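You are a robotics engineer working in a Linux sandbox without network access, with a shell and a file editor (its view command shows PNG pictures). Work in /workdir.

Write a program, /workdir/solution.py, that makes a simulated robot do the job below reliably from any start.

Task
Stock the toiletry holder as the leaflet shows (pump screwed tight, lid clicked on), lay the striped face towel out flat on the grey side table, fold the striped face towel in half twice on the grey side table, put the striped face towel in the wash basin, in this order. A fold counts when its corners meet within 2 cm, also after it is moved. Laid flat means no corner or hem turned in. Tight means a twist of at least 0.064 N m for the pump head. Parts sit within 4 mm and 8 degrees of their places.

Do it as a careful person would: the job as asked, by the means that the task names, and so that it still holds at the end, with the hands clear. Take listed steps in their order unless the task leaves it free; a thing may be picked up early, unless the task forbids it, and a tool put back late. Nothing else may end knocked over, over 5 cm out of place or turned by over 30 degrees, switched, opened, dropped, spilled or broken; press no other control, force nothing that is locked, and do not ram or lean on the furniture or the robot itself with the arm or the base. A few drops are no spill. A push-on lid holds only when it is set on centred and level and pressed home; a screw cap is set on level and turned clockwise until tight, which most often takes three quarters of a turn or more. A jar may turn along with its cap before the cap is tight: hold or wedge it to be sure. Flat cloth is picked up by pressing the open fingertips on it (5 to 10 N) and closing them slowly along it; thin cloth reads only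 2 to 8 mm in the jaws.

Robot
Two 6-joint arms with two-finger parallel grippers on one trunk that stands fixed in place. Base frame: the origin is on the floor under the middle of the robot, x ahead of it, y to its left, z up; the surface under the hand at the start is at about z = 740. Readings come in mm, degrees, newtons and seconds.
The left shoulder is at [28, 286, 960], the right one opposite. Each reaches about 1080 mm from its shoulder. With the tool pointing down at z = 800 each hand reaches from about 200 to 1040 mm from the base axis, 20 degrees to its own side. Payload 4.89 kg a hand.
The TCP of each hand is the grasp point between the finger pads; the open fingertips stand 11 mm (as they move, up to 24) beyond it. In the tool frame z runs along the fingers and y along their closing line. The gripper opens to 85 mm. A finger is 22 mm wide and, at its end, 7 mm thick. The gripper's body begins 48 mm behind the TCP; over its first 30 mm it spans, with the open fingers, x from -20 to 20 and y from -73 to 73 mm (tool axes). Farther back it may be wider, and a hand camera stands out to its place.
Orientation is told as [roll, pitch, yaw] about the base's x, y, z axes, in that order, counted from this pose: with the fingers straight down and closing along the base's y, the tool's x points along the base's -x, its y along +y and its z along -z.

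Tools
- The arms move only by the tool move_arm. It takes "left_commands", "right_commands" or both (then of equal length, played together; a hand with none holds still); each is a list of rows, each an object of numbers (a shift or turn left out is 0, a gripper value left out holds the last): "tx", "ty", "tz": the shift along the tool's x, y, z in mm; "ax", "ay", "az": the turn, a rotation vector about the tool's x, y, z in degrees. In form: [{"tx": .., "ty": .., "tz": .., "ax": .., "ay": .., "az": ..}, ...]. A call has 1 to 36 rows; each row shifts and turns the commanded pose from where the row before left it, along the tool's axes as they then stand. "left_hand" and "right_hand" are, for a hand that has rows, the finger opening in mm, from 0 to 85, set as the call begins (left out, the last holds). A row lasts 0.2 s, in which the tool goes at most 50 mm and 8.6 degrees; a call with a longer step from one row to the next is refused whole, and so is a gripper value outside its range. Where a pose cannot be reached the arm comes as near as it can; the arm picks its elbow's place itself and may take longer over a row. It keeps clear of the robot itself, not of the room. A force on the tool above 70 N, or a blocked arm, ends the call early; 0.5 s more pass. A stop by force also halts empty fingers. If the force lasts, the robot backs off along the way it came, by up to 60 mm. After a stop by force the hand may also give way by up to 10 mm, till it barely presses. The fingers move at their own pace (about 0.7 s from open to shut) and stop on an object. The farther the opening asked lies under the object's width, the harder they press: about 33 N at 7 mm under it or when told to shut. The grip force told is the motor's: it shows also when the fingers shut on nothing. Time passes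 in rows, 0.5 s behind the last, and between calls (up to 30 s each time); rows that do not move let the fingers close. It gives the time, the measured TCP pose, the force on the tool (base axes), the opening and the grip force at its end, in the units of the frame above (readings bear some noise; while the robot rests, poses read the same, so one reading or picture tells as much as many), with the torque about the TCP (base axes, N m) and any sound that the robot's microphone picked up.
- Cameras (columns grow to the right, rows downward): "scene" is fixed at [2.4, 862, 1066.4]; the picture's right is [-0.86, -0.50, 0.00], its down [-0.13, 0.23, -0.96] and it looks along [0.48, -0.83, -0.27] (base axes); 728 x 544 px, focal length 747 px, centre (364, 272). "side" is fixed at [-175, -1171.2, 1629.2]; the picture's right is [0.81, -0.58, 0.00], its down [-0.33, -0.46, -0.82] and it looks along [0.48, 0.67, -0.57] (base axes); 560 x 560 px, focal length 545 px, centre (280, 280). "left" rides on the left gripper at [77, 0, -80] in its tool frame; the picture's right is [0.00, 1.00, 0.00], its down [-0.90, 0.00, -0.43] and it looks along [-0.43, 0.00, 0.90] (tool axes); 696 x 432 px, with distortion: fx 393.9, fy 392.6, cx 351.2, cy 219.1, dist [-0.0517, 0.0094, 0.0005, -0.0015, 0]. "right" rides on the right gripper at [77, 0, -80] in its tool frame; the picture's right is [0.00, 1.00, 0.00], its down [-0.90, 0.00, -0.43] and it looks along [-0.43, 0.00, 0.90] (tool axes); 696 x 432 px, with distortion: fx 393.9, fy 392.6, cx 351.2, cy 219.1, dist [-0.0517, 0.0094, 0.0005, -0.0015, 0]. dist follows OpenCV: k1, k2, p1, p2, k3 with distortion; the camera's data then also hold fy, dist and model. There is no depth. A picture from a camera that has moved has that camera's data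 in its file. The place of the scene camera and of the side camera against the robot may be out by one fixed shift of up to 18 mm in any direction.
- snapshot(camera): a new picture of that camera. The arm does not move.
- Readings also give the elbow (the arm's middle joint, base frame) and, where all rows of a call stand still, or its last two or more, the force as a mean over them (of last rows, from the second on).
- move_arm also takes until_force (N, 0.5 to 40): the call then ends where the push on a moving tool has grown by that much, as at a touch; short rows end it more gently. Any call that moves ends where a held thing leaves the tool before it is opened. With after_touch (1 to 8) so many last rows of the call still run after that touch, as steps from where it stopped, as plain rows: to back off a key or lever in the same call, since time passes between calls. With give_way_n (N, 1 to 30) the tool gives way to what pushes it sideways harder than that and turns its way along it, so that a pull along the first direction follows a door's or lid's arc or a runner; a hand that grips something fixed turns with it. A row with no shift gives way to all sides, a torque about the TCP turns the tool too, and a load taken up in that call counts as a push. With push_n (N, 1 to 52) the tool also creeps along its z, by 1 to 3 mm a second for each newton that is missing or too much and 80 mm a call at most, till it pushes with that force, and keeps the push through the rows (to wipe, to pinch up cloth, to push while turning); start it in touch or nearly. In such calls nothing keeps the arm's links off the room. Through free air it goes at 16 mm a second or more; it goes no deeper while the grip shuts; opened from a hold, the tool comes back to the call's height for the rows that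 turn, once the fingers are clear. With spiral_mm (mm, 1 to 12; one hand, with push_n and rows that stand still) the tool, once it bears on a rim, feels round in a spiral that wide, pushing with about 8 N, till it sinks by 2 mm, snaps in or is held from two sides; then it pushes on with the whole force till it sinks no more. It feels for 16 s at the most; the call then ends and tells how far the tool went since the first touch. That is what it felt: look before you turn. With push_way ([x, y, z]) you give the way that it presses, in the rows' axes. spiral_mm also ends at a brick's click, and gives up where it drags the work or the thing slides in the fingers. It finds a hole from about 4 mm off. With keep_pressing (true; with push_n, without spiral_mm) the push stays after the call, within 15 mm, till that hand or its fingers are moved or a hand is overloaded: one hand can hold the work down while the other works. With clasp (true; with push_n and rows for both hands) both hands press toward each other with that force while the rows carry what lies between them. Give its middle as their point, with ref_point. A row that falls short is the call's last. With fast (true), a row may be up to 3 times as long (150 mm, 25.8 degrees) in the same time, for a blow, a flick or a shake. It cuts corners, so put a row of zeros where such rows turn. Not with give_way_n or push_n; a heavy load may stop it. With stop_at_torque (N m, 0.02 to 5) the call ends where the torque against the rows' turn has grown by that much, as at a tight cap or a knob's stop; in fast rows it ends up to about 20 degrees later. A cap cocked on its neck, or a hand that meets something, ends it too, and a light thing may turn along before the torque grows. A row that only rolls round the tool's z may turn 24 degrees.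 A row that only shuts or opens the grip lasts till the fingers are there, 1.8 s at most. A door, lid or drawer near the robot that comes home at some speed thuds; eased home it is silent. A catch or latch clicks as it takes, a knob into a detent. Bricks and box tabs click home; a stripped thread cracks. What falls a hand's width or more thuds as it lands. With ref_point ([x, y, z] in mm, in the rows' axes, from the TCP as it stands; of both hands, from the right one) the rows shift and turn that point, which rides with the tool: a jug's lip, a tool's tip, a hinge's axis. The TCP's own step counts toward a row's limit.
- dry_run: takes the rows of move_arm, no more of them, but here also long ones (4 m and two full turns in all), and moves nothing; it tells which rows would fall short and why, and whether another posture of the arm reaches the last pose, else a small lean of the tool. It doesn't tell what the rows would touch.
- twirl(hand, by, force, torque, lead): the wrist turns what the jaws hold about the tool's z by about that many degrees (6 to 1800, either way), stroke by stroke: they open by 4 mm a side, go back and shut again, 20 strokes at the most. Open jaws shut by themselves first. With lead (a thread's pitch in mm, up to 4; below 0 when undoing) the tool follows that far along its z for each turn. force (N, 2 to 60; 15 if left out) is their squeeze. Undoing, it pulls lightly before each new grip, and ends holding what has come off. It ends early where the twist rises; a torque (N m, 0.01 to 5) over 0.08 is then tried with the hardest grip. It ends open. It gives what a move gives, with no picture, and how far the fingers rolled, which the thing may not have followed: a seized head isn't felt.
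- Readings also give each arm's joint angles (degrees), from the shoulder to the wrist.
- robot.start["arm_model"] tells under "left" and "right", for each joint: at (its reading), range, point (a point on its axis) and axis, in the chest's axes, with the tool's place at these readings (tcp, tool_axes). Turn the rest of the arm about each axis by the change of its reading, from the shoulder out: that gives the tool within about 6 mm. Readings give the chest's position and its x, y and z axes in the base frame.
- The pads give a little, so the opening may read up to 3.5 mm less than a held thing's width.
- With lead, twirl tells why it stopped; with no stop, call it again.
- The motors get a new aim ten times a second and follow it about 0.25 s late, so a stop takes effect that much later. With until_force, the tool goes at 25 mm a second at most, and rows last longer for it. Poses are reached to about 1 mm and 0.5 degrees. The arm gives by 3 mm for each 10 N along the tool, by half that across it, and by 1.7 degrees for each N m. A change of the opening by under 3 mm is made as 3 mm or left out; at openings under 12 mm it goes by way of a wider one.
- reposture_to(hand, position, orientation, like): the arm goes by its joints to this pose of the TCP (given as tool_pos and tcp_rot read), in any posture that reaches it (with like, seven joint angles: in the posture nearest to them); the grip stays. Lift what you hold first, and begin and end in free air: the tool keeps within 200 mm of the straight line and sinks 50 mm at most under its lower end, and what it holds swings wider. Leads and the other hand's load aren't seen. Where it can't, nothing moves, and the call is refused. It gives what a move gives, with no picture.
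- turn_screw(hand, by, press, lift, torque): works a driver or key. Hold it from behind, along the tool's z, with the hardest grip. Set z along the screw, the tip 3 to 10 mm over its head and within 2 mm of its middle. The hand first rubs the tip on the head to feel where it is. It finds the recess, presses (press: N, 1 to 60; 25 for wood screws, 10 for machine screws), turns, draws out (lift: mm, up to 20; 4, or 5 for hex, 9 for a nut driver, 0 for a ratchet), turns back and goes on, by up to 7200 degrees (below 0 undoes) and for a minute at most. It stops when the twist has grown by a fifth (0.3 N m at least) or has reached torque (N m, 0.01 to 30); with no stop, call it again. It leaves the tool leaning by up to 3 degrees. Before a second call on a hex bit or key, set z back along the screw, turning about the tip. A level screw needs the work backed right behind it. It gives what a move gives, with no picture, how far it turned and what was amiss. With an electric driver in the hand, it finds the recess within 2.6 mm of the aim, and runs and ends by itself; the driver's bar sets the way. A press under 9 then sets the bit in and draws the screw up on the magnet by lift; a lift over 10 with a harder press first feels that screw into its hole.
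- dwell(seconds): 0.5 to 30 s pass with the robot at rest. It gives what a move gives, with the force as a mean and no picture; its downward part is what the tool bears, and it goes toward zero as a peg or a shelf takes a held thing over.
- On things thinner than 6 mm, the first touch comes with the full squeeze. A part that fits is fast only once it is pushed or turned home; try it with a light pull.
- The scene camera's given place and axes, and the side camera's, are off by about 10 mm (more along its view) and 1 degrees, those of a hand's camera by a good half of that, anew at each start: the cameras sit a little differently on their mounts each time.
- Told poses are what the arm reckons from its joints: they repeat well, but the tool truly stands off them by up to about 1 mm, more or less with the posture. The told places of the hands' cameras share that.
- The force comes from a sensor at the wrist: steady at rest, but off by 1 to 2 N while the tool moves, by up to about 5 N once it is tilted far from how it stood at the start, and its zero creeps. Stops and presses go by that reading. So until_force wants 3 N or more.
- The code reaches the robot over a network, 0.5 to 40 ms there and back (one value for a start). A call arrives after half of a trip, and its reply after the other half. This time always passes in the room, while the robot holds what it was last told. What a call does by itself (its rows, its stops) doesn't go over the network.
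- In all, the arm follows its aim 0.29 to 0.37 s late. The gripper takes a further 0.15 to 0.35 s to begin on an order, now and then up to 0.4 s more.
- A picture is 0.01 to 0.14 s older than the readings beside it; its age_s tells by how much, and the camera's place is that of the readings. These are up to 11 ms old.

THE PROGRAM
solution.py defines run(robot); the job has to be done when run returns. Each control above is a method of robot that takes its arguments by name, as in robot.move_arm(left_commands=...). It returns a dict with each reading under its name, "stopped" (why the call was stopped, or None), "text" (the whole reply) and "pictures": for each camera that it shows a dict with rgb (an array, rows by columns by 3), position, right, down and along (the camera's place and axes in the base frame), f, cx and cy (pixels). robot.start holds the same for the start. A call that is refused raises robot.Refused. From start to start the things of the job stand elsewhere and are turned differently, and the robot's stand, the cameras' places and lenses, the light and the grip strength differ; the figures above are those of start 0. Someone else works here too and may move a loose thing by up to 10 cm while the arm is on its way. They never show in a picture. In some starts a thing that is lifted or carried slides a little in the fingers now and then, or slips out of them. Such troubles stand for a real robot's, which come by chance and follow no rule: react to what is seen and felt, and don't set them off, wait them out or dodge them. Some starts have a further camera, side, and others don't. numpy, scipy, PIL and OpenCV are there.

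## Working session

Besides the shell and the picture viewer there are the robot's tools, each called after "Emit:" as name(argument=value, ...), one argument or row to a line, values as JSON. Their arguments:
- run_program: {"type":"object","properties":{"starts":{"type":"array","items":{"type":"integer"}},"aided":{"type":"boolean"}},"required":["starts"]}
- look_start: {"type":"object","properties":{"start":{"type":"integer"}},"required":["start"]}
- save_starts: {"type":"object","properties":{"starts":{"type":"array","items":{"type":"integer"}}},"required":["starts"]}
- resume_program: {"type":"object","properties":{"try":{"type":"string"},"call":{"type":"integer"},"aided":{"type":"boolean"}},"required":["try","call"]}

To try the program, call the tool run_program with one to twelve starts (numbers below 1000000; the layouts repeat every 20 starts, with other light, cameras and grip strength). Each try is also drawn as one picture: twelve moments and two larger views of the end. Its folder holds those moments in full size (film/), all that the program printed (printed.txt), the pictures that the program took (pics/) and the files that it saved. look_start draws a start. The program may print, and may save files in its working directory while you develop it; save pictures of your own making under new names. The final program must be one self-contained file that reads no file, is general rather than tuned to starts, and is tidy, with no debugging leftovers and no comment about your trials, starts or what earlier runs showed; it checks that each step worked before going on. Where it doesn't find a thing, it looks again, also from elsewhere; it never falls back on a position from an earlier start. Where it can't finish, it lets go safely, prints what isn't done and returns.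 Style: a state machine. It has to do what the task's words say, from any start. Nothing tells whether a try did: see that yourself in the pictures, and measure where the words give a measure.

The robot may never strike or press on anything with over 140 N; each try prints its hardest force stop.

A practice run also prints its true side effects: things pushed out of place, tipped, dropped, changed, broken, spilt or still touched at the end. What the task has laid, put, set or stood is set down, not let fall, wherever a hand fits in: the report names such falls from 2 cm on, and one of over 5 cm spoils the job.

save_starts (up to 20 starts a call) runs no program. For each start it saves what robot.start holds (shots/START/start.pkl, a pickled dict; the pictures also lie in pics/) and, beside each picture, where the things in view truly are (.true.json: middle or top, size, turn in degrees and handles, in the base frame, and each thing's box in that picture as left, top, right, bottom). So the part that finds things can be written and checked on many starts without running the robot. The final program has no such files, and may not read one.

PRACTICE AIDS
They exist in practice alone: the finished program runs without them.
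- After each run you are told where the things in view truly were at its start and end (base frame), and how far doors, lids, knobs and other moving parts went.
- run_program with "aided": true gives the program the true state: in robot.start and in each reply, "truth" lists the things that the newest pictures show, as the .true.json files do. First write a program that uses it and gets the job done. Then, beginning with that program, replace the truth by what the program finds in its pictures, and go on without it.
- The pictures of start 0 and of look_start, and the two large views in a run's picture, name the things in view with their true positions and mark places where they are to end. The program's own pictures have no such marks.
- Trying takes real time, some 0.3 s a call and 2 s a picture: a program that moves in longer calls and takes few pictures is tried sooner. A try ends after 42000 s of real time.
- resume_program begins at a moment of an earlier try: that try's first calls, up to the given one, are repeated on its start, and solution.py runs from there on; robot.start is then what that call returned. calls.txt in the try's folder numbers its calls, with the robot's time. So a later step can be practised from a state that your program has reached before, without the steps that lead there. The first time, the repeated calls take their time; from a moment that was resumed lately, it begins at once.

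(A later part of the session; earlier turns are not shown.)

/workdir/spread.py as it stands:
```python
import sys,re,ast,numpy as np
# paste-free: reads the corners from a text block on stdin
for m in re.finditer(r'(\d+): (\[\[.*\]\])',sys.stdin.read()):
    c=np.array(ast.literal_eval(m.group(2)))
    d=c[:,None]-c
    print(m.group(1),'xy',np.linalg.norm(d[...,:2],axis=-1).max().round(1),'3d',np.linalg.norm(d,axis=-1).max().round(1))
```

Emit:
run_program(
  starts=[144,145,146,147,148,149,150,151,152,160,162,163],
)

```text
start 144: the program ran to its end; ended at 807 s after 464 calls; force stops 0; side effects: none; picture: runs/042_start144/film.png
truly, at the start (base frame, mm): toiletry holder middle [652.0, 243.0, 763.0], turned 85.0 degrees; body wash bottle middle [565.0, 426.0, 783.0], turned 87.0 degrees; soap dish middle [540.0, 195.0, 755.0], turned -90.0 degrees; guest soap middle [461.0, 386.0, 757.0], turned 12.0 degrees; sipping beaker middle [438.0, 190.0, 781.0], turned -90.0 degrees; pump head middle [517.0, 294.0, 764.0], turned -123.0 degrees; spout lid middle [421.0, 293.0, 761.0], turned 155.0 degrees; striped face towel middle [600.0, -91.0, 764.0], its own corners [[670.0, 15.0, 743.0], [599.0, -142.0, 742.0], [642.0, -201.0, 743.0], [509.0, 37.0, 746.0]], 28% lying open; grey side table top [710.0, -70.0, 740.0], turned -90.0 degrees; basin top [639.0, -430.0, 744.0], turned -85.0 degrees; pump stand middle [540.0, 281.0, 771.0], turned -90.0 degrees; toiletry board middle [560.0, 275.0, 743.0], turned -90.0 degrees; green school t-shirt middle [878.0, 294.0, 772.0], its own corners (two of the hem, then the upper outer ends) [[799.0, 290.0, 741.0], [871.0, 298.0, 741.0], [927.0, 196.0, 741.0], [823.0, 371.0, 741.0]], the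 middle of its top edge [962.0, 271.0, 745.0], 20% lying open; wash basin middle [639.0, -430.0, 765.0], turned -85.0 degrees; bed bath leaflet middle [909.0, -73.0, 873.0], turned -88.0 degrees
truly, at the end (base frame, mm): toiletry holder middle [650.0, 242.0, 764.0], turned 81.0 degrees; body wash bottle middle [638.0, 163.0, 796.0], turned -9.0 degrees; soap dish middle [650.0, 237.0, 764.0], turned -99.0 degrees; guest soap middle [650.0, 237.0, 778.0], turned -99.0 degrees; sipping beaker middle [662.0, 316.0, 790.0], turned -127.0 degrees; pump head middle [641.0, 160.0, 826.0], turned 47.0 degrees; spout lid middle [662.0, 315.0, 832.0], turned 154.0 degrees; striped face towel middle [631.0, -438.0, 756.0], its own corners [[531.0, -506.0, 753.0], [533.0, -500.0, 759.0], [545.0, -496.0, 768.0], [544.0, -503.0, 747.0]], 26% lying open; grey side table top [710.0, -70.0, 740.0], turned -90.0 degrees; basin top [644.0, -430.0, 744.0], turned -90.0 degrees; wash basin middle [644.0, -430.0, 765.0], turned -90.0 degrees; pump stand middle [540.0, 281.0, 771.0], turned -90.0 degrees
take: the dish is not where it was
The job is done.

start 145: the program ran to its end; ended at 608 s after 354 calls; force stops 0; side effects: none; picture: runs/042_start145/film.png
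truly, at the start (base frame, mm): toiletry holder middle [614.0, 356.0, 763.0], turned 101.0 degrees; body wash bottle middle [505.0, 463.0, 787.0], turned -63.0 degrees; soap dish middle [490.0, 295.0, 755.0], turned -90.0 degrees; guest soap middle [426.0, 485.0, 757.0], turned 171.0 degrees; sipping beaker middle [388.0, 290.0, 781.0], turned -90.0 degrees; pump head middle [484.0, 381.0, 785.0], turned -90.0 degrees; spout lid middle [402.0, 372.0, 761.0], turned -90.0 degrees; striped face towel middle [544.0, 32.0, 765.0], its own corners [[618.0, 129.0, 743.0], [541.0, -15.0, 742.0], [577.0, -83.0, 743.0], [463.0, 169.0, 746.0]], 28% lying open; grey side table top [660.0, 30.0, 740.0], turned -90.0 degrees; basin top [512.0, -315.0, 744.0], turned -79.0 degrees; pump stand middle [490.0, 381.0, 771.0], turned -90.0 degrees; toiletry board middle [510.0, 375.0, 743.0], turned -90.0 degrees; green school t-shirt middle [828.0, 394.0, 772.0], its own corners (two of the hem, then the upper outer ends) [[749.0, 390.0, 741.0], [821.0, 398.0, 741.0], [877.0, 296.0, 741.0], [773.0, 471.0, 741.0]], the middle of its top edge [912.0, 371.0, 745.0], 20% lying open; wash basin middle [512.0, -315.0, 765.0], turned -79.0 degrees; bed bath leaflet middle [890.0, 25.0, 873.0], turned -92.0 degrees; spiral notebook middle [845.0, 700.0, 783.0], turned -180.0 degrees
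truly, at the end (base frame, mm): toiletry holder middle [614.0, 356.0, 763.0], turned 101.0 degrees; body wash bottle middle [629.0, 277.0, 796.0], turned -82.0 degrees; soap dish middle [615.0, 352.0, 764.0], turned -79.0 degrees; guest soap middle [616.0, 352.0, 778.0], turned 101.0 degrees; sipping beaker middle [601.0, 429.0, 790.0], turned -124.0 degrees; pump head middle [626.0, 279.0, 826.0], turned -111.0 degrees; spout lid middle [601.0, 429.0, 832.0], turned -85.0 degrees; striped face towel middle [502.0, -320.0, 756.0], its own corners [[412.0, -389.0, 754.0], [410.0, -388.0, 762.0], [417.0, -391.0, 772.0], [412.0, -381.0, 751.0]], 26% lying open; grey side table top [660.0, 30.0, 740.0], turned -90.0 degrees; basin top [518.0, -316.0, 744.0], turned -90.0 degrees; wash basin middle [518.0, -316.0, 765.0], turned -90.0 degrees; pump stand middle [490.0, 381.0, 771.0], turned -90.0 degrees; toiletry board middle [510.0, 375.0, 743.0], turned -90.0 degrees
The job is done.

start 146: the program ran to its end; ended at 627 s after 370 calls; force stops 0; side effects: none; picture: runs/042_start146/film.png
truly, at the start (base frame, mm): toiletry holder middle [610.0, 375.0, 763.0], turned -90.0 degrees; body wash bottle middle [490.0, 455.0, 787.0], turned -90.0 degrees; soap dish middle [490.0, 295.0, 755.0], turned -90.0 degrees; guest soap middle [395.0, 455.0, 757.0], turned -90.0 degrees; sipping beaker middle [388.0, 290.0, 781.0], turned -90.0 degrees; pump head middle [438.0, 391.0, 758.0], turned -67.0 degrees; spout lid middle [347.0, 369.0, 761.0], turned -123.0 degrees; striped face towel middle [536.0, 31.0, 765.0], its own corners [[600.0, 140.0, 743.0], [533.0, -19.0, 742.0], [579.0, -79.0, 743.0], [452.0, 164.0, 746.0]], 28% lying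 open; grey side table top [660.0, 30.0, 740.0], turned -90.0 degrees; basin top [508.0, -313.0, 744.0], turned -90.0 degrees; pump stand middle [490.0, 381.0, 771.0], turned -90.0 degrees; toiletry board middle [510.0, 375.0, 743.0], turned -90.0 degrees; green school t-shirt middle [828.0, 394.0, 772.0], its own corners (two of the hem, then the upper outer ends) [[749.0, 390.0, 741.0], [821.0, 398.0, 741.0], [877.0, 296.0, 741.0], [773.0, 471.0, 741.0]], the middle of its top edge [912.0, 371.0, 745.0], 20% lying open; bed bath leaflet middle [862.0, 46.0, 873.0], turned -82.0 degrees; wash basin middle [508.0, -313.0, 765.0], turned -90.0 degrees; spiral notebook middle [845.0, 700.0, 783.0], turned -180.0 degrees
truly, at the end (base frame, mm): toiletry holder middle [610.0, 376.0, 763.0], turned -90.0 degrees; body wash bottle middle [610.0, 456.0, 796.0], turned -90.0 degrees; soap dish middle [611.0, 380.0, 764.0], turned 90.0 degrees; guest soap middle [609.0, 381.0, 778.0], turned -90.0 degrees; sipping beaker middle [610.0, 301.0, 790.0], turned -123.0 degrees; pump head middle [609.0, 460.0, 826.0], turned -167.0 degrees; spout lid middle [610.0, 301.0, 832.0], turned -147.0 degrees; striped face towel middle [492.0, -317.0, 756.0], its own corners [[402.0, -388.0, 752.0], [402.0, -390.0, 758.0], [405.0, -392.0, 764.0], [402.0, -385.0, 747.0]], 26% lying open; grey side table top [660.0, 30.0, 740.0], turned -90.0 degrees; basin top [509.0, -314.0, 744.0], turned -90.0 degrees; wash basin middle [509.0, -314.0, 765.0], turned -90.0 degrees; pump stand middle [490.0, 381.0, 771.0], turned -90.0 degrees; toiletry board middle [510.0, 375.0, 743.0], turned -90.0 degrees
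put_aside: the hand was stopped: stopped in row 16 (left hand): the held thing left the tool; the commanded pose is now the measured one
The job is done.

start 147: the program ran to its end; ended at 575 s after 343 calls; force stops 0; side effects: none; picture: runs/042_start147/film.png
truly, at the start (base frame, mm): toiletry holder middle [603.0, 314.0, 762.0], turned 83.0 degrees; body wash bottle middle [478.0, 372.0, 787.0], turned -170.0 degrees; soap dish middle [490.0, 195.0, 755.0], turned -90.0 degrees; guest soap middle [378.0, 392.0, 757.0], turned -84.0 degrees; sipping beaker middle [337.0, 178.0, 779.0], turned 29.0 degrees; pump head middle [464.0, 285.0, 765.0], turned 145.0 degrees; spout lid middle [402.0, 275.0, 761.0], turned -176.0 degrees; striped face towel middle [532.0, -88.0, 765.0], its own corners [[589.0, 22.0, 743.0], [528.0, -136.0, 742.0], [576.0, -199.0, 743.0], [443.0, 38.0, 746.0]], 28% lying open; grey side table top [660.0, -70.0, 740.0], turned -90.0 degrees; basin top [563.0, -417.0, 744.0], turned -95.0 degrees; pump stand middle [490.0, 281.0, 771.0], turned -90.0 degrees; toiletry board middle [510.0, 275.0, 743.0], turned -90.0 degrees; green school t-shirt middle [828.0, 294.0, 772.0], its own corners (two of the hem, then the upper outer ends) [[749.0, 290.0, 741.0], [821.0, 298.0, 741.0], [877.0, 196.0, 741.0], [773.0, 371.0, 741.0]], the middle of its top edge [912.0, 271.0, 745.0], 20% lying open; bed bath leaflet middle [879.0, -57.0, 873.0], turned -89.0 degrees; wash basin middle [563.0, -417.0, 765.0], turned -95.0 degrees; spiral notebook middle [845.0, 600.0, 783.0], turned -180.0 degrees
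truly, at the end (base frame, mm): toiletry holder middle [609.0, 317.0, 762.0], turned 80.0 degrees; body wash bottle middle [595.0, 239.0, 796.0], turned 168.0 degrees; soap dish middle [608.0, 312.0, 763.0], turned -100.0 degrees; guest soap middle [609.0, 314.0, 777.0], turned -100.0 degrees; sipping beaker middle [622.0, 391.0, 787.0], turned -6.0 degrees; pump head middle [595.0, 243.0, 826.0], turned -176.0 degrees; spout lid middle [622.0, 392.0, 829.0], turned -165.0 degrees; striped face towel middle [549.0, -423.0, 756.0], its own corners [[453.0, -489.0, 753.0], [446.0, -487.0, 759.0], [458.0, -491.0, 768.0], [463.0, -490.0, 747.0]], 27% lying open; grey side table top [660.0, -70.0, 740.0], turned -90.0 degrees; basin top [557.0, -416.0, 744.0], turned -90.0 degrees; wash basin middle [557.0, -416.0, 765.0], turned -90.0 degrees; pump stand middle [491.0, 282.0, 771.0], turned -90.0 degrees; toiletry board middle [510.0, 276.0, 743.0], turned -90.0 degrees
truly, parts that move: art kit box front wall turns from 90 (shut) to 0 (open) degrees: -0 at the start, -0 to -0 on the way, -0 at the end; art kit box inner wall turns from 90 (shut) to 0 (open) degrees: -0 at the start, -0 to -0 on the way, -0 at the end; art kit box back wall turns from 90 (shut) to 0 (open) degrees: -0 at the start, -0 to -0 on the way, -0 at the end
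take: the lid is not where it was
The job is done.

start 148: the program ran to its end; ended at 856 s after 514 calls; force stops 0; side effects: none; picture: runs/042_start148/film.png
truly, at the start (base frame, mm): toiletry holder middle [613.0, 282.0, 763.0], turned -88.0 degrees; body wash bottle middle [517.0, 375.0, 787.0], turned 35.0 degrees; soap dish middle [495.0, 198.0, 755.0], turned -88.0 degrees; guest soap middle [401.0, 383.0, 757.0], turned 13.0 degrees; sipping beaker middle [396.0, 145.0, 779.0], turned 19.0 degrees; pump head middle [526.0, 290.0, 758.0], turned 113.0 degrees; spout lid middle [393.0, 274.0, 761.0], turned -88.0 degrees; striped face towel middle [541.0, -73.0, 765.0], its own corners [[612.0, 32.0, 743.0], [535.0, -119.0, 742.0], [580.0, -183.0, 743.0], [452.0, 58.0, 746.0]], 27% lying open; grey side table top [660.0, -70.0, 740.0], turned -90.0 degrees; basin top [525.0, -393.0, 744.0], turned -80.0 degrees; pump stand middle [493.0, 284.0, 771.0], turned -88.0 degrees; toiletry board middle [513.0, 279.0, 743.0], turned -88.0 degrees; wash basin middle [525.0, -393.0, 765.0], turned -80.0 degrees; green school t-shirt middle [828.0, 294.0, 772.0], its own corners (two of the hem, then the upper outer ends) [[749.0, 290.0, 741.0], [821.0, 298.0, 741.0], [877.0, 196.0, 741.0], [773.0, 371.0, 741.0]], the middle of its top edge [912.0, 271.0, 745.0], 20% lying open; bed bath leaflet middle [889.0, -51.0, 873.0], turned -90.0 degrees
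truly, at the end (base frame, mm): toiletry holder middle [613.0, 282.0, 763.0], turned -88.0 degrees; body wash bottle middle [611.0, 361.0, 796.0], turned 2.0 degrees; soap dish middle [614.0, 286.0, 764.0], turned -88.0 degrees; guest soap middle [614.0, 284.0, 778.0], turned -88.0 degrees; sipping beaker middle [616.0, 207.0, 790.0], turned 52.0 degrees; pump head middle [612.0, 365.0, 826.0], turned 165.0 degrees; spout lid middle [616.0, 207.0, 832.0], turned -89.0 degrees; striped face towel middle [518.0, -396.0, 757.0], its own corners [[429.0, -468.0, 752.0], [427.0, -467.0, 758.0], [432.0, -472.0, 764.0], [434.0, -469.0, 747.0]], 26% lying open; grey side table top [660.0, -70.0, 740.0], turned -90.0 degrees; basin top [535.0, -393.0, 744.0], turned -90.0 degrees; wash basin middle [535.0, -393.0, 765.0], turned -90.0 degrees; pump stand middle [493.0, 284.0, 771.0], turned -88.0 degrees; toiletry board middle [513.0, 279.0, 743.0], turned -88.0 degrees
take: the lid is not where it was
spread: the fingers did not catch the cloth
spread: the fingers did not catch the cloth
spread: the fingers did not catch the cloth
The job is done.

start 149: the program ran to its end; ended at 578 s after 358 calls; force stops 0; side effects: none; picture: runs/042_start149/film.png
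truly, at the start (base frame, mm): toiletry holder middle [639.0, 380.0, 763.0], turned -88.0 degrees; body wash bottle middle [468.0, 482.0, 787.0], turned -178.0 degrees; soap dish middle [522.0, 295.0, 755.0], turned -88.0 degrees; guest soap middle [379.0, 462.0, 757.0], turned 21.0 degrees; sipping beaker middle [384.0, 289.0, 781.0], turned 29.0 degrees; pump head middle [553.0, 361.0, 760.0], turned -22.0 degrees; spout lid middle [419.0, 370.0, 761.0], turned -88.0 degrees; striped face towel middle [563.0, -5.0, 765.0], its own corners [[621.0, 104.0, 743.0], [559.0, -53.0, 742.0], [606.0, -117.0, 743.0], [475.0, 127.0, 746.0]], 28% lying open; grey side table top [660.0, 30.0, 740.0], turned -90.0 degrees; basin top [565.0, -318.0, 744.0], turned -85.0 degrees; pump stand middle [519.0, 381.0, 771.0], turned -88.0 degrees; toiletry board middle [539.0, 376.0, 743.0], turned -88.0 degrees; green school t-shirt middle [828.0, 394.0, 772.0], its own corners (two of the hem, then the upper outer ends) [[749.0, 390.0, 741.0], [821.0, 398.0, 741.0], [877.0, 296.0, 741.0], [773.0, 471.0, 741.0]], the middle of its top edge [912.0, 371.0, 745.0], 20% lying open; wash basin middle [565.0, -318.0, 765.0], turned -85.0 degrees; bed bath leaflet middle [845.0, 35.0, 873.0], turned -85.0 degrees; spiral notebook middle [845.0, 700.0, 783.0], turned -180.0 degrees
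truly, at the end (base frame, mm): toiletry holder middle [637.0, 381.0, 763.0], turned -89.0 degrees; body wash bottle middle [636.0, 461.0, 796.0], turned 88.0 degrees; soap dish middle [637.0, 387.0, 764.0], turned -89.0 degrees; guest soap middle [637.0, 386.0, 778.0], turned 91.0 degrees; sipping beaker middle [639.0, 307.0, 790.0], turned -25.0 degrees; pump head middle [640.0, 459.0, 826.0], turned 64.0 degrees; spout lid middle [639.0, 307.0, 832.0], turned -105.0 degrees; striped face towel middle [564.0, -326.0, 756.0], its own corners [[465.0, -392.0, 752.0], [463.0, -387.0, 757.0], [468.0, -390.0, 765.0], [479.0, -390.0, 747.0]], 26% lying open; grey side table top [660.0, 30.0, 740.0], turned -90.0 degrees; basin top [571.0, -318.0, 744.0], turned -90.0 degrees; wash basin middle [571.0, -318.0, 765.0], turned -90.0 degrees; pump stand middle [519.0, 381.0, 771.0], turned -88.0 degrees; toiletry board middle [539.0, 376.0, 743.0], turned -88.0 degrees
truly, parts that move: art kit box inner wall turns from 90 (shut) to 0 (open) degrees: -0 at the start, -0 to -0 on the way, -0 at the end; art kit box front wall turns from 90 (shut) to 0 (open) degrees: -0 at the start, -0 to -0 on the way, -0 at the end; art kit box back wall turns from 90 (shut) to 0 (open) degrees: -0 at the start, -0 to -0 on the way, -0 at the end
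The job is done.

start 150: the program ran to its end; ended at 625 s after 376 calls; force stops 0; side effects: none; picture: runs/042_start150/film.png
truly, at the start (base frame, mm): toiletry holder middle [621.0, 374.0, 763.0], turned -91.0 degrees; body wash bottle middle [503.0, 456.0, 787.0], turned -91.0 degrees; soap dish middle [500.0, 296.0, 755.0], turned -91.0 degrees; guest soap middle [379.0, 482.0, 757.0], turned -31.0 degrees; sipping beaker middle [398.0, 293.0, 781.0], turned -91.0 degrees; pump head middle [496.0, 382.0, 785.0], turned -91.0 degrees; spout lid middle [401.0, 377.0, 761.0], turned -91.0 degrees; striped face towel middle [572.0, 49.0, 765.0], its own corners [[649.0, 150.0, 743.0], [577.0, 1.0, 742.0], [601.0, -61.0, 743.0], [505.0, 197.0, 746.0]], 28% lying open; grey side table top [660.0, 30.0, 740.0], turned -90.0 degrees; basin top [553.0, -306.0, 744.0], turned -95.0 degrees; pump stand middle [501.0, 382.0, 771.0], turned -91.0 degrees; toiletry board middle [521.0, 376.0, 743.0], turned -91.0 degrees; green school t-shirt middle [828.0, 394.0, 772.0], its own corners (two of the hem, then the upper outer ends) [[749.0, 390.0, 741.0], [821.0, 398.0, 741.0], [877.0, 296.0, 741.0], [773.0, 471.0, 741.0]], the middle of its top edge [912.0, 371.0, 745.0], 20% lying open; bed bath leaflet middle [855.0, 39.0, 873.0], turned -96.0 degrees; wash basin middle [553.0, -306.0, 765.0], turned -95.0 degrees
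truly, at the end (base frame, mm): toiletry holder middle [621.0, 374.0, 763.0], turned -91.0 degrees; body wash bottle middle [623.0, 454.0, 796.0], turned -94.0 degrees; soap dish middle [622.0, 379.0, 764.0], turned 89.0 degrees; guest soap middle [621.0, 379.0, 778.0], turned -91.0 degrees; sipping beaker middle [619.0, 301.0, 790.0], turned -146.0 degrees; pump head middle [619.0, 454.0, 826.0], turned -93.0 degrees; spout lid middle [619.0, 301.0, 832.0], turned -107.0 degrees; striped face towel middle [532.0, -308.0, 756.0], its own corners [[442.0, -381.0, 755.0], [443.0, -381.0, 761.0], [446.0, -385.0, 765.0], [438.0, -378.0, 750.0]], 27% lying open; grey side table top [660.0, 30.0, 740.0], turned -90.0 degrees; basin top [547.0, -306.0, 744.0], turned -90.0 degrees; wash basin middle [547.0, -306.0, 765.0], turned -90.0 degrees; pump stand middle [502.0, 382.0, 771.0], turned -91.0 degrees; toiletry board middle [521.0, 376.0, 743.0], turned -91.0 degrees
The job is done.

start 151: the program ran to its end; ended at 746 s after 460 calls; force stops 0; side effects: none; picture: runs/042_start151/film.png
truly, at the start (base frame, mm): toiletry holder middle [539.0, 253.0, 762.0], turned 76.0 degrees; body wash bottle middle [426.0, 420.0, 787.0], turned 72.0 degrees; soap dish middle [386.0, 249.0, 755.0], turned -92.0 degrees; guest soap middle [266.0, 419.0, 757.0], turned 142.0 degrees; sipping beaker middle [534.0, 433.0, 781.0], turned 37.0 degrees; pump head middle [417.0, 313.0, 758.0], turned -48.0 degrees; spout lid middle [318.0, 324.0, 761.0], turned 167.0 degrees; striped face towel middle [466.0, -34.0, 765.0], its own corners [[530.0, 79.0, 743.0], [462.0, -80.0, 742.0], [507.0, -146.0, 743.0], [373.0, 92.0, 746.0]], 28% lying open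; grey side table top [560.0, -20.0, 740.0], turned -90.0 degrees; basin top [405.0, -347.0, 744.0], turned -91.0 degrees; pump stand middle [388.0, 335.0, 771.0], turned -92.0 degrees; toiletry board middle [408.0, 328.0, 743.0], turned -92.0 degrees; green school t-shirt middle [728.0, 344.0, 772.0], its own corners (two of the hem, then the upper outer ends) [[649.0, 340.0, 741.0], [721.0, 348.0, 741.0], [777.0, 246.0, 741.0], [673.0, 421.0, 741.0]], the middle of its top edge [812.0, 321.0, 745.0], 20% lying open; bed bath leaflet middle [773.0, -10.0, 873.0], turned -93.0 degrees; wash basin middle [405.0, -347.0, 765.0], turned -91.0 degrees; spiral notebook middle [745.0, 650.0, 783.0], turned -180.0 degrees
truly, at the end (base frame, mm): toiletry holder middle [548.0, 255.0, 762.0], turned 68.0 degrees; body wash bottle middle [518.0, 180.0, 793.0], turned -21.0 degrees; soap dish middle [546.0, 249.0, 762.0], turned -112.0 degrees; guest soap middle [546.0, 249.0, 776.0], turned -111.0 degrees; sipping beaker middle [575.0, 324.0, 789.0], turned 7.0 degrees; pump head middle [521.0, 176.0, 823.0], turned 38.0 degrees; spout lid middle [575.0, 323.0, 831.0], turned 161.0 degrees; striped face towel middle [422.0, -354.0, 756.0], its own corners [[324.0, -419.0, 751.0], [326.0, -422.0, 756.0], [329.0, -423.0, 763.0], [339.0, -417.0, 747.0]], 26% lying open; grey side table top [560.0, -20.0, 740.0], turned -90.0 degrees; basin top [404.0, -346.0, 744.0], turned -90.0 degrees; wash basin middle [404.0, -346.0, 765.0], turned -90.0 degrees; pump stand middle [388.0, 335.0, 771.0], turned -92.0 degrees; toiletry board middle [408.0, 328.0, 743.0], turned -92.0 degrees
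truly, parts that move: art kit box inner wall turns from 90 (shut) to 0 (open) degrees: -0 at the start, -0 to -0 on the way, -0 at the end; art kit box back wall turns from 90 (shut) to 0 (open) degrees: -0 at the start, -0 to -0 on the way, -0 at the end; art kit box front wall turns from 90 (shut) to 0 (open) degrees: -0 at the start, -0 to -0 on the way, -0 at the end; art kit box lid turns from 90 (shut) to 0 (open) degrees: 0 at the start, 0 to 0 on the way, 0 at the end
The job is done.

start 152: the program ran to its end; ended at 629 s after 377 calls; force stops 0; side effects: none; picture: runs/042_start152/film.png
truly, at the start (base frame, mm): toiletry holder middle [571.0, 325.0, 763.0], turned -91.0 degrees; body wash bottle middle [489.0, 439.0, 787.0], turned 81.0 degrees; soap dish middle [450.0, 247.0, 755.0], turned -91.0 degrees; guest soap middle [357.0, 408.0, 757.0], turned -91.0 degrees; sipping beaker middle [348.0, 243.0, 781.0], turned -91.0 degrees; pump head middle [442.0, 298.0, 764.0], turned -162.0 degrees; spout lid middle [351.0, 327.0, 761.0], turned -91.0 degrees; striped face towel middle [504.0, -15.0, 764.0], its own corners [[574.0, 92.0, 743.0], [497.0, -60.0, 742.0], [531.0, -130.0, 743.0], [420.0, 105.0, 746.0]], 27% lying open; grey side table top [610.0, -20.0, 740.0], turned -90.0 degrees; basin top [523.0, -365.0, 744.0], turned -92.0 degrees; bed bath leaflet middle [791.0, -10.0, 873.0], turned -95.0 degrees; pump stand middle [451.0, 333.0, 771.0], turned -91.0 degrees; toiletry board middle [471.0, 326.0, 743.0], turned -91.0 degrees; wash basin middle [523.0, -365.0, 765.0], turned -92.0 degrees; green school t-shirt middle [778.0, 344.0, 772.0], its own corners (two of the hem, then the upper outer ends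) [[699.0, 340.0, 741.0], [771.0, 348.0, 741.0], [827.0, 246.0, 741.0], [723.0, 421.0, 741.0]], the middle of its top edge [862.0, 321.0, 745.0], 20% lying open
truly, at the end (base frame, mm): toiletry holder middle [571.0, 326.0, 763.0], turned -91.0 degrees; body wash bottle middle [572.0, 406.0, 796.0], turned -3.0 degrees; soap dish middle [571.0, 331.0, 764.0], turned 89.0 degrees; guest soap middle [571.0, 331.0, 778.0], turned -90.0 degrees; sipping beaker middle [571.0, 252.0, 790.0], turned -142.0 degrees; pump head middle [570.0, 409.0, 826.0], turned -156.0 degrees; spout lid middle [571.0, 252.0, 832.0], turned -102.0 degrees; striped face towel middle [504.0, -373.0, 757.0], its own corners [[411.0, -437.0, 757.0], [411.0, -430.0, 762.0], [416.0, -433.0, 770.0], [407.0, -447.0, 747.0]], 26% lying open; grey side table top [610.0, -20.0, 740.0], turned -90.0 degrees; basin top [520.0, -364.0, 744.0], turned -89.0 degrees; wash basin middle [520.0, -364.0, 765.0], turned -89.0 degrees; pump stand middle [451.0, 333.0, 771.0], turned -91.0 degrees; toiletry board middle [471.0, 327.0, 743.0], turned -91.0 degrees
The job is done.

start 160: the program ran to its end; ended at 608 s after 361 calls; force stops 0; side effects: none; picture: runs/042_start160/film.png
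truly, at the start (base frame, mm): toiletry holder middle [591.0, 197.0, 763.0], turned 98.0 degrees; body wash bottle middle [423.0, 360.0, 786.0], turned 135.0 degrees; soap dish middle [434.0, 147.0, 755.0], turned -93.0 degrees; guest soap middle [347.0, 311.0, 757.0], turned -93.0 degrees; sipping beaker middle [315.0, 124.0, 781.0], turned 3.0 degrees; pump head middle [396.0, 232.0, 764.0], turned 104.0 degrees; spout lid middle [338.0, 231.0, 761.0], turned -93.0 degrees; striped face towel middle [502.0, -110.0, 763.0], its own corners [[585.0, -26.0, 743.0], [505.0, -152.0, 742.0], [535.0, -219.0, 743.0], [437.0, 31.0, 746.0]], 28% lying open; grey side table top [610.0, -120.0, 740.0], turned -90.0 degrees; basin top [445.0, -445.0, 744.0], turned -93.0 degrees; green school t-shirt middle [778.0, 245.0, 772.0], its own corners (two of the hem, then the upper outer ends) [[699.0, 240.0, 741.0], [771.0, 248.0, 741.0], [827.0, 146.0, 741.0], [723.0, 322.0, 741.0]], the middle of its top edge [862.0, 222.0, 745.0], 20% lying open; toiletry board middle [458.0, 226.0, 743.0], turned -93.0 degrees; pump stand middle [438.0, 233.0, 771.0], turned -93.0 degrees; spiral notebook middle [795.0, 550.0, 783.0], turned -180.0 degrees; bed bath leaflet middle [828.0, -126.0, 873.0], turned -94.0 degrees; wash basin middle [445.0, -445.0, 765.0], turned -93.0 degrees
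truly, at the end (base frame, mm): toiletry holder middle [595.0, 196.0, 764.0], turned 98.0 degrees; body wash bottle middle [608.0, 116.0, 794.0], turned 96.0 degrees; soap dish middle [596.0, 190.0, 764.0], turned -82.0 degrees; guest soap middle [599.0, 190.0, 778.0], turned -82.0 degrees; sipping beaker middle [588.0, 269.0, 793.0], turned 89.0 degrees; pump head middle [613.0, 119.0, 824.0], turned 155.0 degrees; spout lid middle [591.0, 268.0, 834.0], turned -91.0 degrees; striped face towel middle [433.0, -450.0, 757.0], its own corners [[339.0, -519.0, 756.0], [340.0, -517.0, 763.0], [343.0, -522.0, 767.0], [346.0, -520.0, 749.0]], 26% lying open; grey side table top [610.0, -120.0, 740.0], turned -90.0 degrees; basin top [443.0, -445.0, 744.0], turned -90.0 degrees; wash basin middle [443.0, -445.0, 765.0], turned -90.0 degrees; pump stand middle [438.0, 233.0, 771.0], turned -93.0 degrees
The job is done.

start 162: the program ran to its end; ended at 1018 s after 587 calls; force stops 0; side effects: none; picture: runs/042_start162/film.png
truly, at the start (base frame, mm): toiletry holder middle [570.0, 323.0, 763.0], turned -95.0 degrees; body wash bottle middle [471.0, 436.0, 787.0], turned -109.0 degrees; soap dish middle [444.0, 253.0, 755.0], turned -95.0 degrees; guest soap middle [299.0, 435.0, 755.0], turned -22.0 degrees; sipping beaker middle [320.0, 240.0, 781.0], turned -166.0 degrees; pump head middle [437.0, 318.0, 765.0], turned -29.0 degrees; spout lid middle [316.0, 326.0, 761.0], turned -112.0 degrees; striped face towel middle [499.0, -30.0, 765.0], its own corners [[581.0, 46.0, 743.0], [495.0, -81.0, 742.0], [531.0, -145.0, 743.0], [419.0, 98.0, 746.0]], 28% lying open; grey side table top [610.0, -20.0, 740.0], turned -90.0 degrees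; basin top [490.0, -395.0, 744.0], turned -90.0 degrees; bed bath leaflet middle [775.0, -18.0, 873.0], turned -85.0 degrees; pump stand middle [451.0, 339.0, 771.0], turned -95.0 degrees; toiletry board middle [470.0, 331.0, 743.0], turned -95.0 degrees; wash basin middle [490.0, -395.0, 765.0], turned -90.0 degrees; green school t-shirt middle [778.0, 344.0, 772.0], its own corners (two of the hem, then the upper outer ends) [[699.0, 340.0, 741.0], [771.0, 348.0, 741.0], [827.0, 246.0, 741.0], [723.0, 421.0, 741.0]], the middle of its top edge [862.0, 321.0, 745.0], 20% lying open
truly, at the end (base frame, mm): toiletry holder middle [569.0, 325.0, 763.0], turned -96.0 degrees; body wash bottle middle [578.0, 405.0, 796.0], turned 171.0 degrees; soap dish middle [570.0, 331.0, 764.0], turned -96.0 degrees; guest soap middle [570.0, 330.0, 778.0], turned 84.0 degrees; sipping beaker middle [562.0, 252.0, 790.0], turned 147.0 degrees; pump head middle [577.0, 409.0, 826.0], turned -162.0 degrees; spout lid middle [562.0, 252.0, 832.0], turned -109.0 degrees; striped face towel middle [476.0, -404.0, 756.0], its own corners [[386.0, -471.0, 768.0], [387.0, -476.0, 747.0], [383.0, -471.0, 753.0], [381.0, -469.0, 759.0]], 26% lying open; grey side table top [610.0, -20.0, 740.0], turned -90.0 degrees; basin top [490.0, -395.0, 744.0], turned -90.0 degrees; wash basin middle [490.0, -395.0, 765.0], turned -90.0 degrees; pump stand middle [451.0, 339.0, 771.0], turned -95.0 degrees; toiletry board middle [471.0, 332.0, 743.0], turned -95.0 degrees
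take: the fingers met something on the way to the soap
take: the hand was stopped: stopped in row 6 (left hand): the held thing left the tool; the commanded pose is now the measured one
seat: the lid does not go into its seat
The job is done.

start 163: the program ran to its end; ended at 705 s after 417 calls; force stops 0; side effects: none; picture: runs/042_start163/film.png
truly, at the start (base frame, mm): toiletry holder middle [656.0, 205.0, 761.0], turned -93.0 degrees; body wash bottle middle [496.0, 388.0, 787.0], turned -75.0 degrees; soap dish middle [512.0, 211.0, 755.0], turned 76.0 degrees; guest soap middle [357.0, 162.0, 757.0], turned -19.0 degrees; sipping beaker middle [623.0, 374.0, 781.0], turned -122.0 degrees; pump head middle [520.0, 305.0, 758.0], turned -162.0 degrees; spout lid middle [354.0, 286.0, 761.0], turned 141.0 degrees; striped face towel middle [568.0, -63.0, 765.0], its own corners [[642.0, 39.0, 743.0], [569.0, -107.0, 742.0], [618.0, -165.0, 746.0], [507.0, 82.0, 746.0]], 28% lying open; grey side table top [660.0, -70.0, 740.0], turned -90.0 degrees; basin top [511.0, -422.0, 744.0], turned -89.0 degrees; pump stand middle [488.0, 289.0, 771.0], turned -91.0 degrees; toiletry board middle [508.0, 282.0, 743.0], turned -91.0 degrees; bed bath leaflet middle [861.0, -43.0, 873.0], turned -93.0 degrees; wash basin middle [511.0, -422.0, 765.0], turned -89.0 degrees; green school t-shirt middle [828.0, 294.0, 772.0], its own corners (two of the hem, then the upper outer ends) [[749.0, 290.0, 741.0], [821.0, 298.0, 741.0], [877.0, 196.0, 741.0], [773.0, 371.0, 741.0]], the middle of its top edge [912.0, 271.0, 745.0], 20% lying open
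truly, at the end (base frame, mm): toiletry holder middle [658.0, 206.0, 761.0], turned -93.0 degrees; body wash bottle middle [664.0, 286.0, 794.0], turned -95.0 degrees; soap dish middle [658.0, 212.0, 762.0], turned 87.0 degrees; guest soap middle [658.0, 211.0, 776.0], turned 88.0 degrees; sipping beaker middle [656.0, 132.0, 788.0], turned -151.0 degrees; pump head middle [668.0, 290.0, 823.0], turned 159.0 degrees; spout lid middle [660.0, 132.0, 829.0], turned 126.0 degrees; striped face towel middle [496.0, -425.0, 756.0], its own corners [[401.0, -497.0, 756.0], [407.0, -493.0, 761.0], [408.0, -497.0, 766.0], [409.0, -494.0, 749.0]], 26% lying open; grey side table top [660.0, -70.0, 740.0], turned -90.0 degrees; basin top [512.0, -423.0, 744.0], turned -90.0 degrees; wash basin middle [512.0, -423.0, 765.0], turned -90.0 degrees; pump stand middle [488.0, 289.0, 771.0], turned -91.0 degrees; toiletry board middle [508.0, 283.0, 743.0], turned -91.0 degrees
truly, parts that move: art kit box front wall turns from 90 (shut) to 0 (open) degrees: -0 at the start, -0 to -0 on the way, -0 at the end; art kit box back wall turns from 90 (shut) to 0 (open) degrees: -0 at the start, -0 to -0 on the way, -0 at the end
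spread: the fingers did not catch the cloth
The job is done.
```

```bash
cd /workdir && python3 spread.py <<'EOF'
144: [[531.0, -506.0, 753.0], [533.0, -500.0, 759.0], [545.0, -496.0, 768.0], [544.0, -503.0, 747.0]]
145: [[412.0, -389.0, 754.0], [410.0, -388.0, 762.0], [417.0, -391.0, 772.0], [412.0, -381.0, 751.0]]
146: [[402.0, -388.0, 752.0], [402.0, -390.0, 758.0], [405.0, -392.0, 764.0], [402.0, -385.0, 747.0]]
147: [[453.0, -489.0, 753.0], [446.0, -487.0, 759.0], [458.0, -491.0, 768.0], [463.0, -490.0, 747.0]]
148: [[429.0, -468.0, 752.0], [427.0, -467.0, 758.0], [432.0, -472.0, 764.0], [434.0, -469.0, 747.0]]
149: [[465.0, -392.0, 752.0], [463.0, -387.0, 757.0], [468.0, -390.0, 765.0], [479.0, -390.0, 747.0]]
150: [[442.0, -381.0, 755.0], [443.0, -381.0, 761.0], [446.0, -385.0, 765.0], [438.0, -378.0, 750.0]]
151: [[324.0, -419.0, 751.0], [326.0, -422.0, 756.0], [329.0, -423.0, 763.0], [339.0, -417.0, 747.0]]
152: [[411.0, -437.0, 757.0], [411.0, -430.0, 762.0], [416.0, -433.0, 770.0], [407.0, -447.0, 747.0]]
160: [[339.0, -519.0, 756.0], [340.0, -517.0, 763.0], [343.0, -522.0, 767.0], [346.0, -520.0, 749.0]]
162: [[386.0, -471.0, 768.0], [387.0, -476.0, 747.0], [383.0, -471.0, 753.0], [381.0, -469.0, 759.0]]
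163: [[401.0, -497.0, 756.0], [407.0, -493.0, 761.0], [408.0, -497.0, 766.0], [409.0, -494.0, 749.0]]
EOF
cat > t83.py <<'EOF'
import sys,glob,cv2,numpy as np
num=lambda f:int(f.split('/')[-1].split('_')[0])
rows=[]
for run in sys.argv[1:]:
    F=sorted(glob.glob(f'/workdir/runs/{run}/pics/*.png'),key=num);ims=[]
    for k in (-19,-13,-1):
        f=F[k];im=cv2.imread(f);cv2.putText(im,run[-3:]+' '+f.split('/')[-1][:-4],(5,38),0,1.3,(255,255,0),3);ims.append(im)
    rows.append(np.hstack(ims))
cv2.imwrite('v/m.png',cv2.resize(np.hstack([np.vstack(rows[:6]),np.vstack(rows[6:])]),None,fx=.42,fy=.42,interpolation=cv2.INTER_AREA))
EOF
python3 t83.py $(ls runs | grep ^042)
```

```text
144 xy 17.2 3d 22.8
145 xy 11.2 3d 23.8
146 xy 7.6 3d 18.6
147 xy 17.3 3d 21.6
148 xy 7.3 3d 17.4
149 xy 16.3 3d 21.1
150 xy 10.6 3d 18.4
151 xy 15.1 3d 19.8
152 xy 17.5 3d 28.4
160 xy 7.1 3d 18.4
162 xy 9.2 3d 21.6
163 xy 8.5 3d 17.3
```

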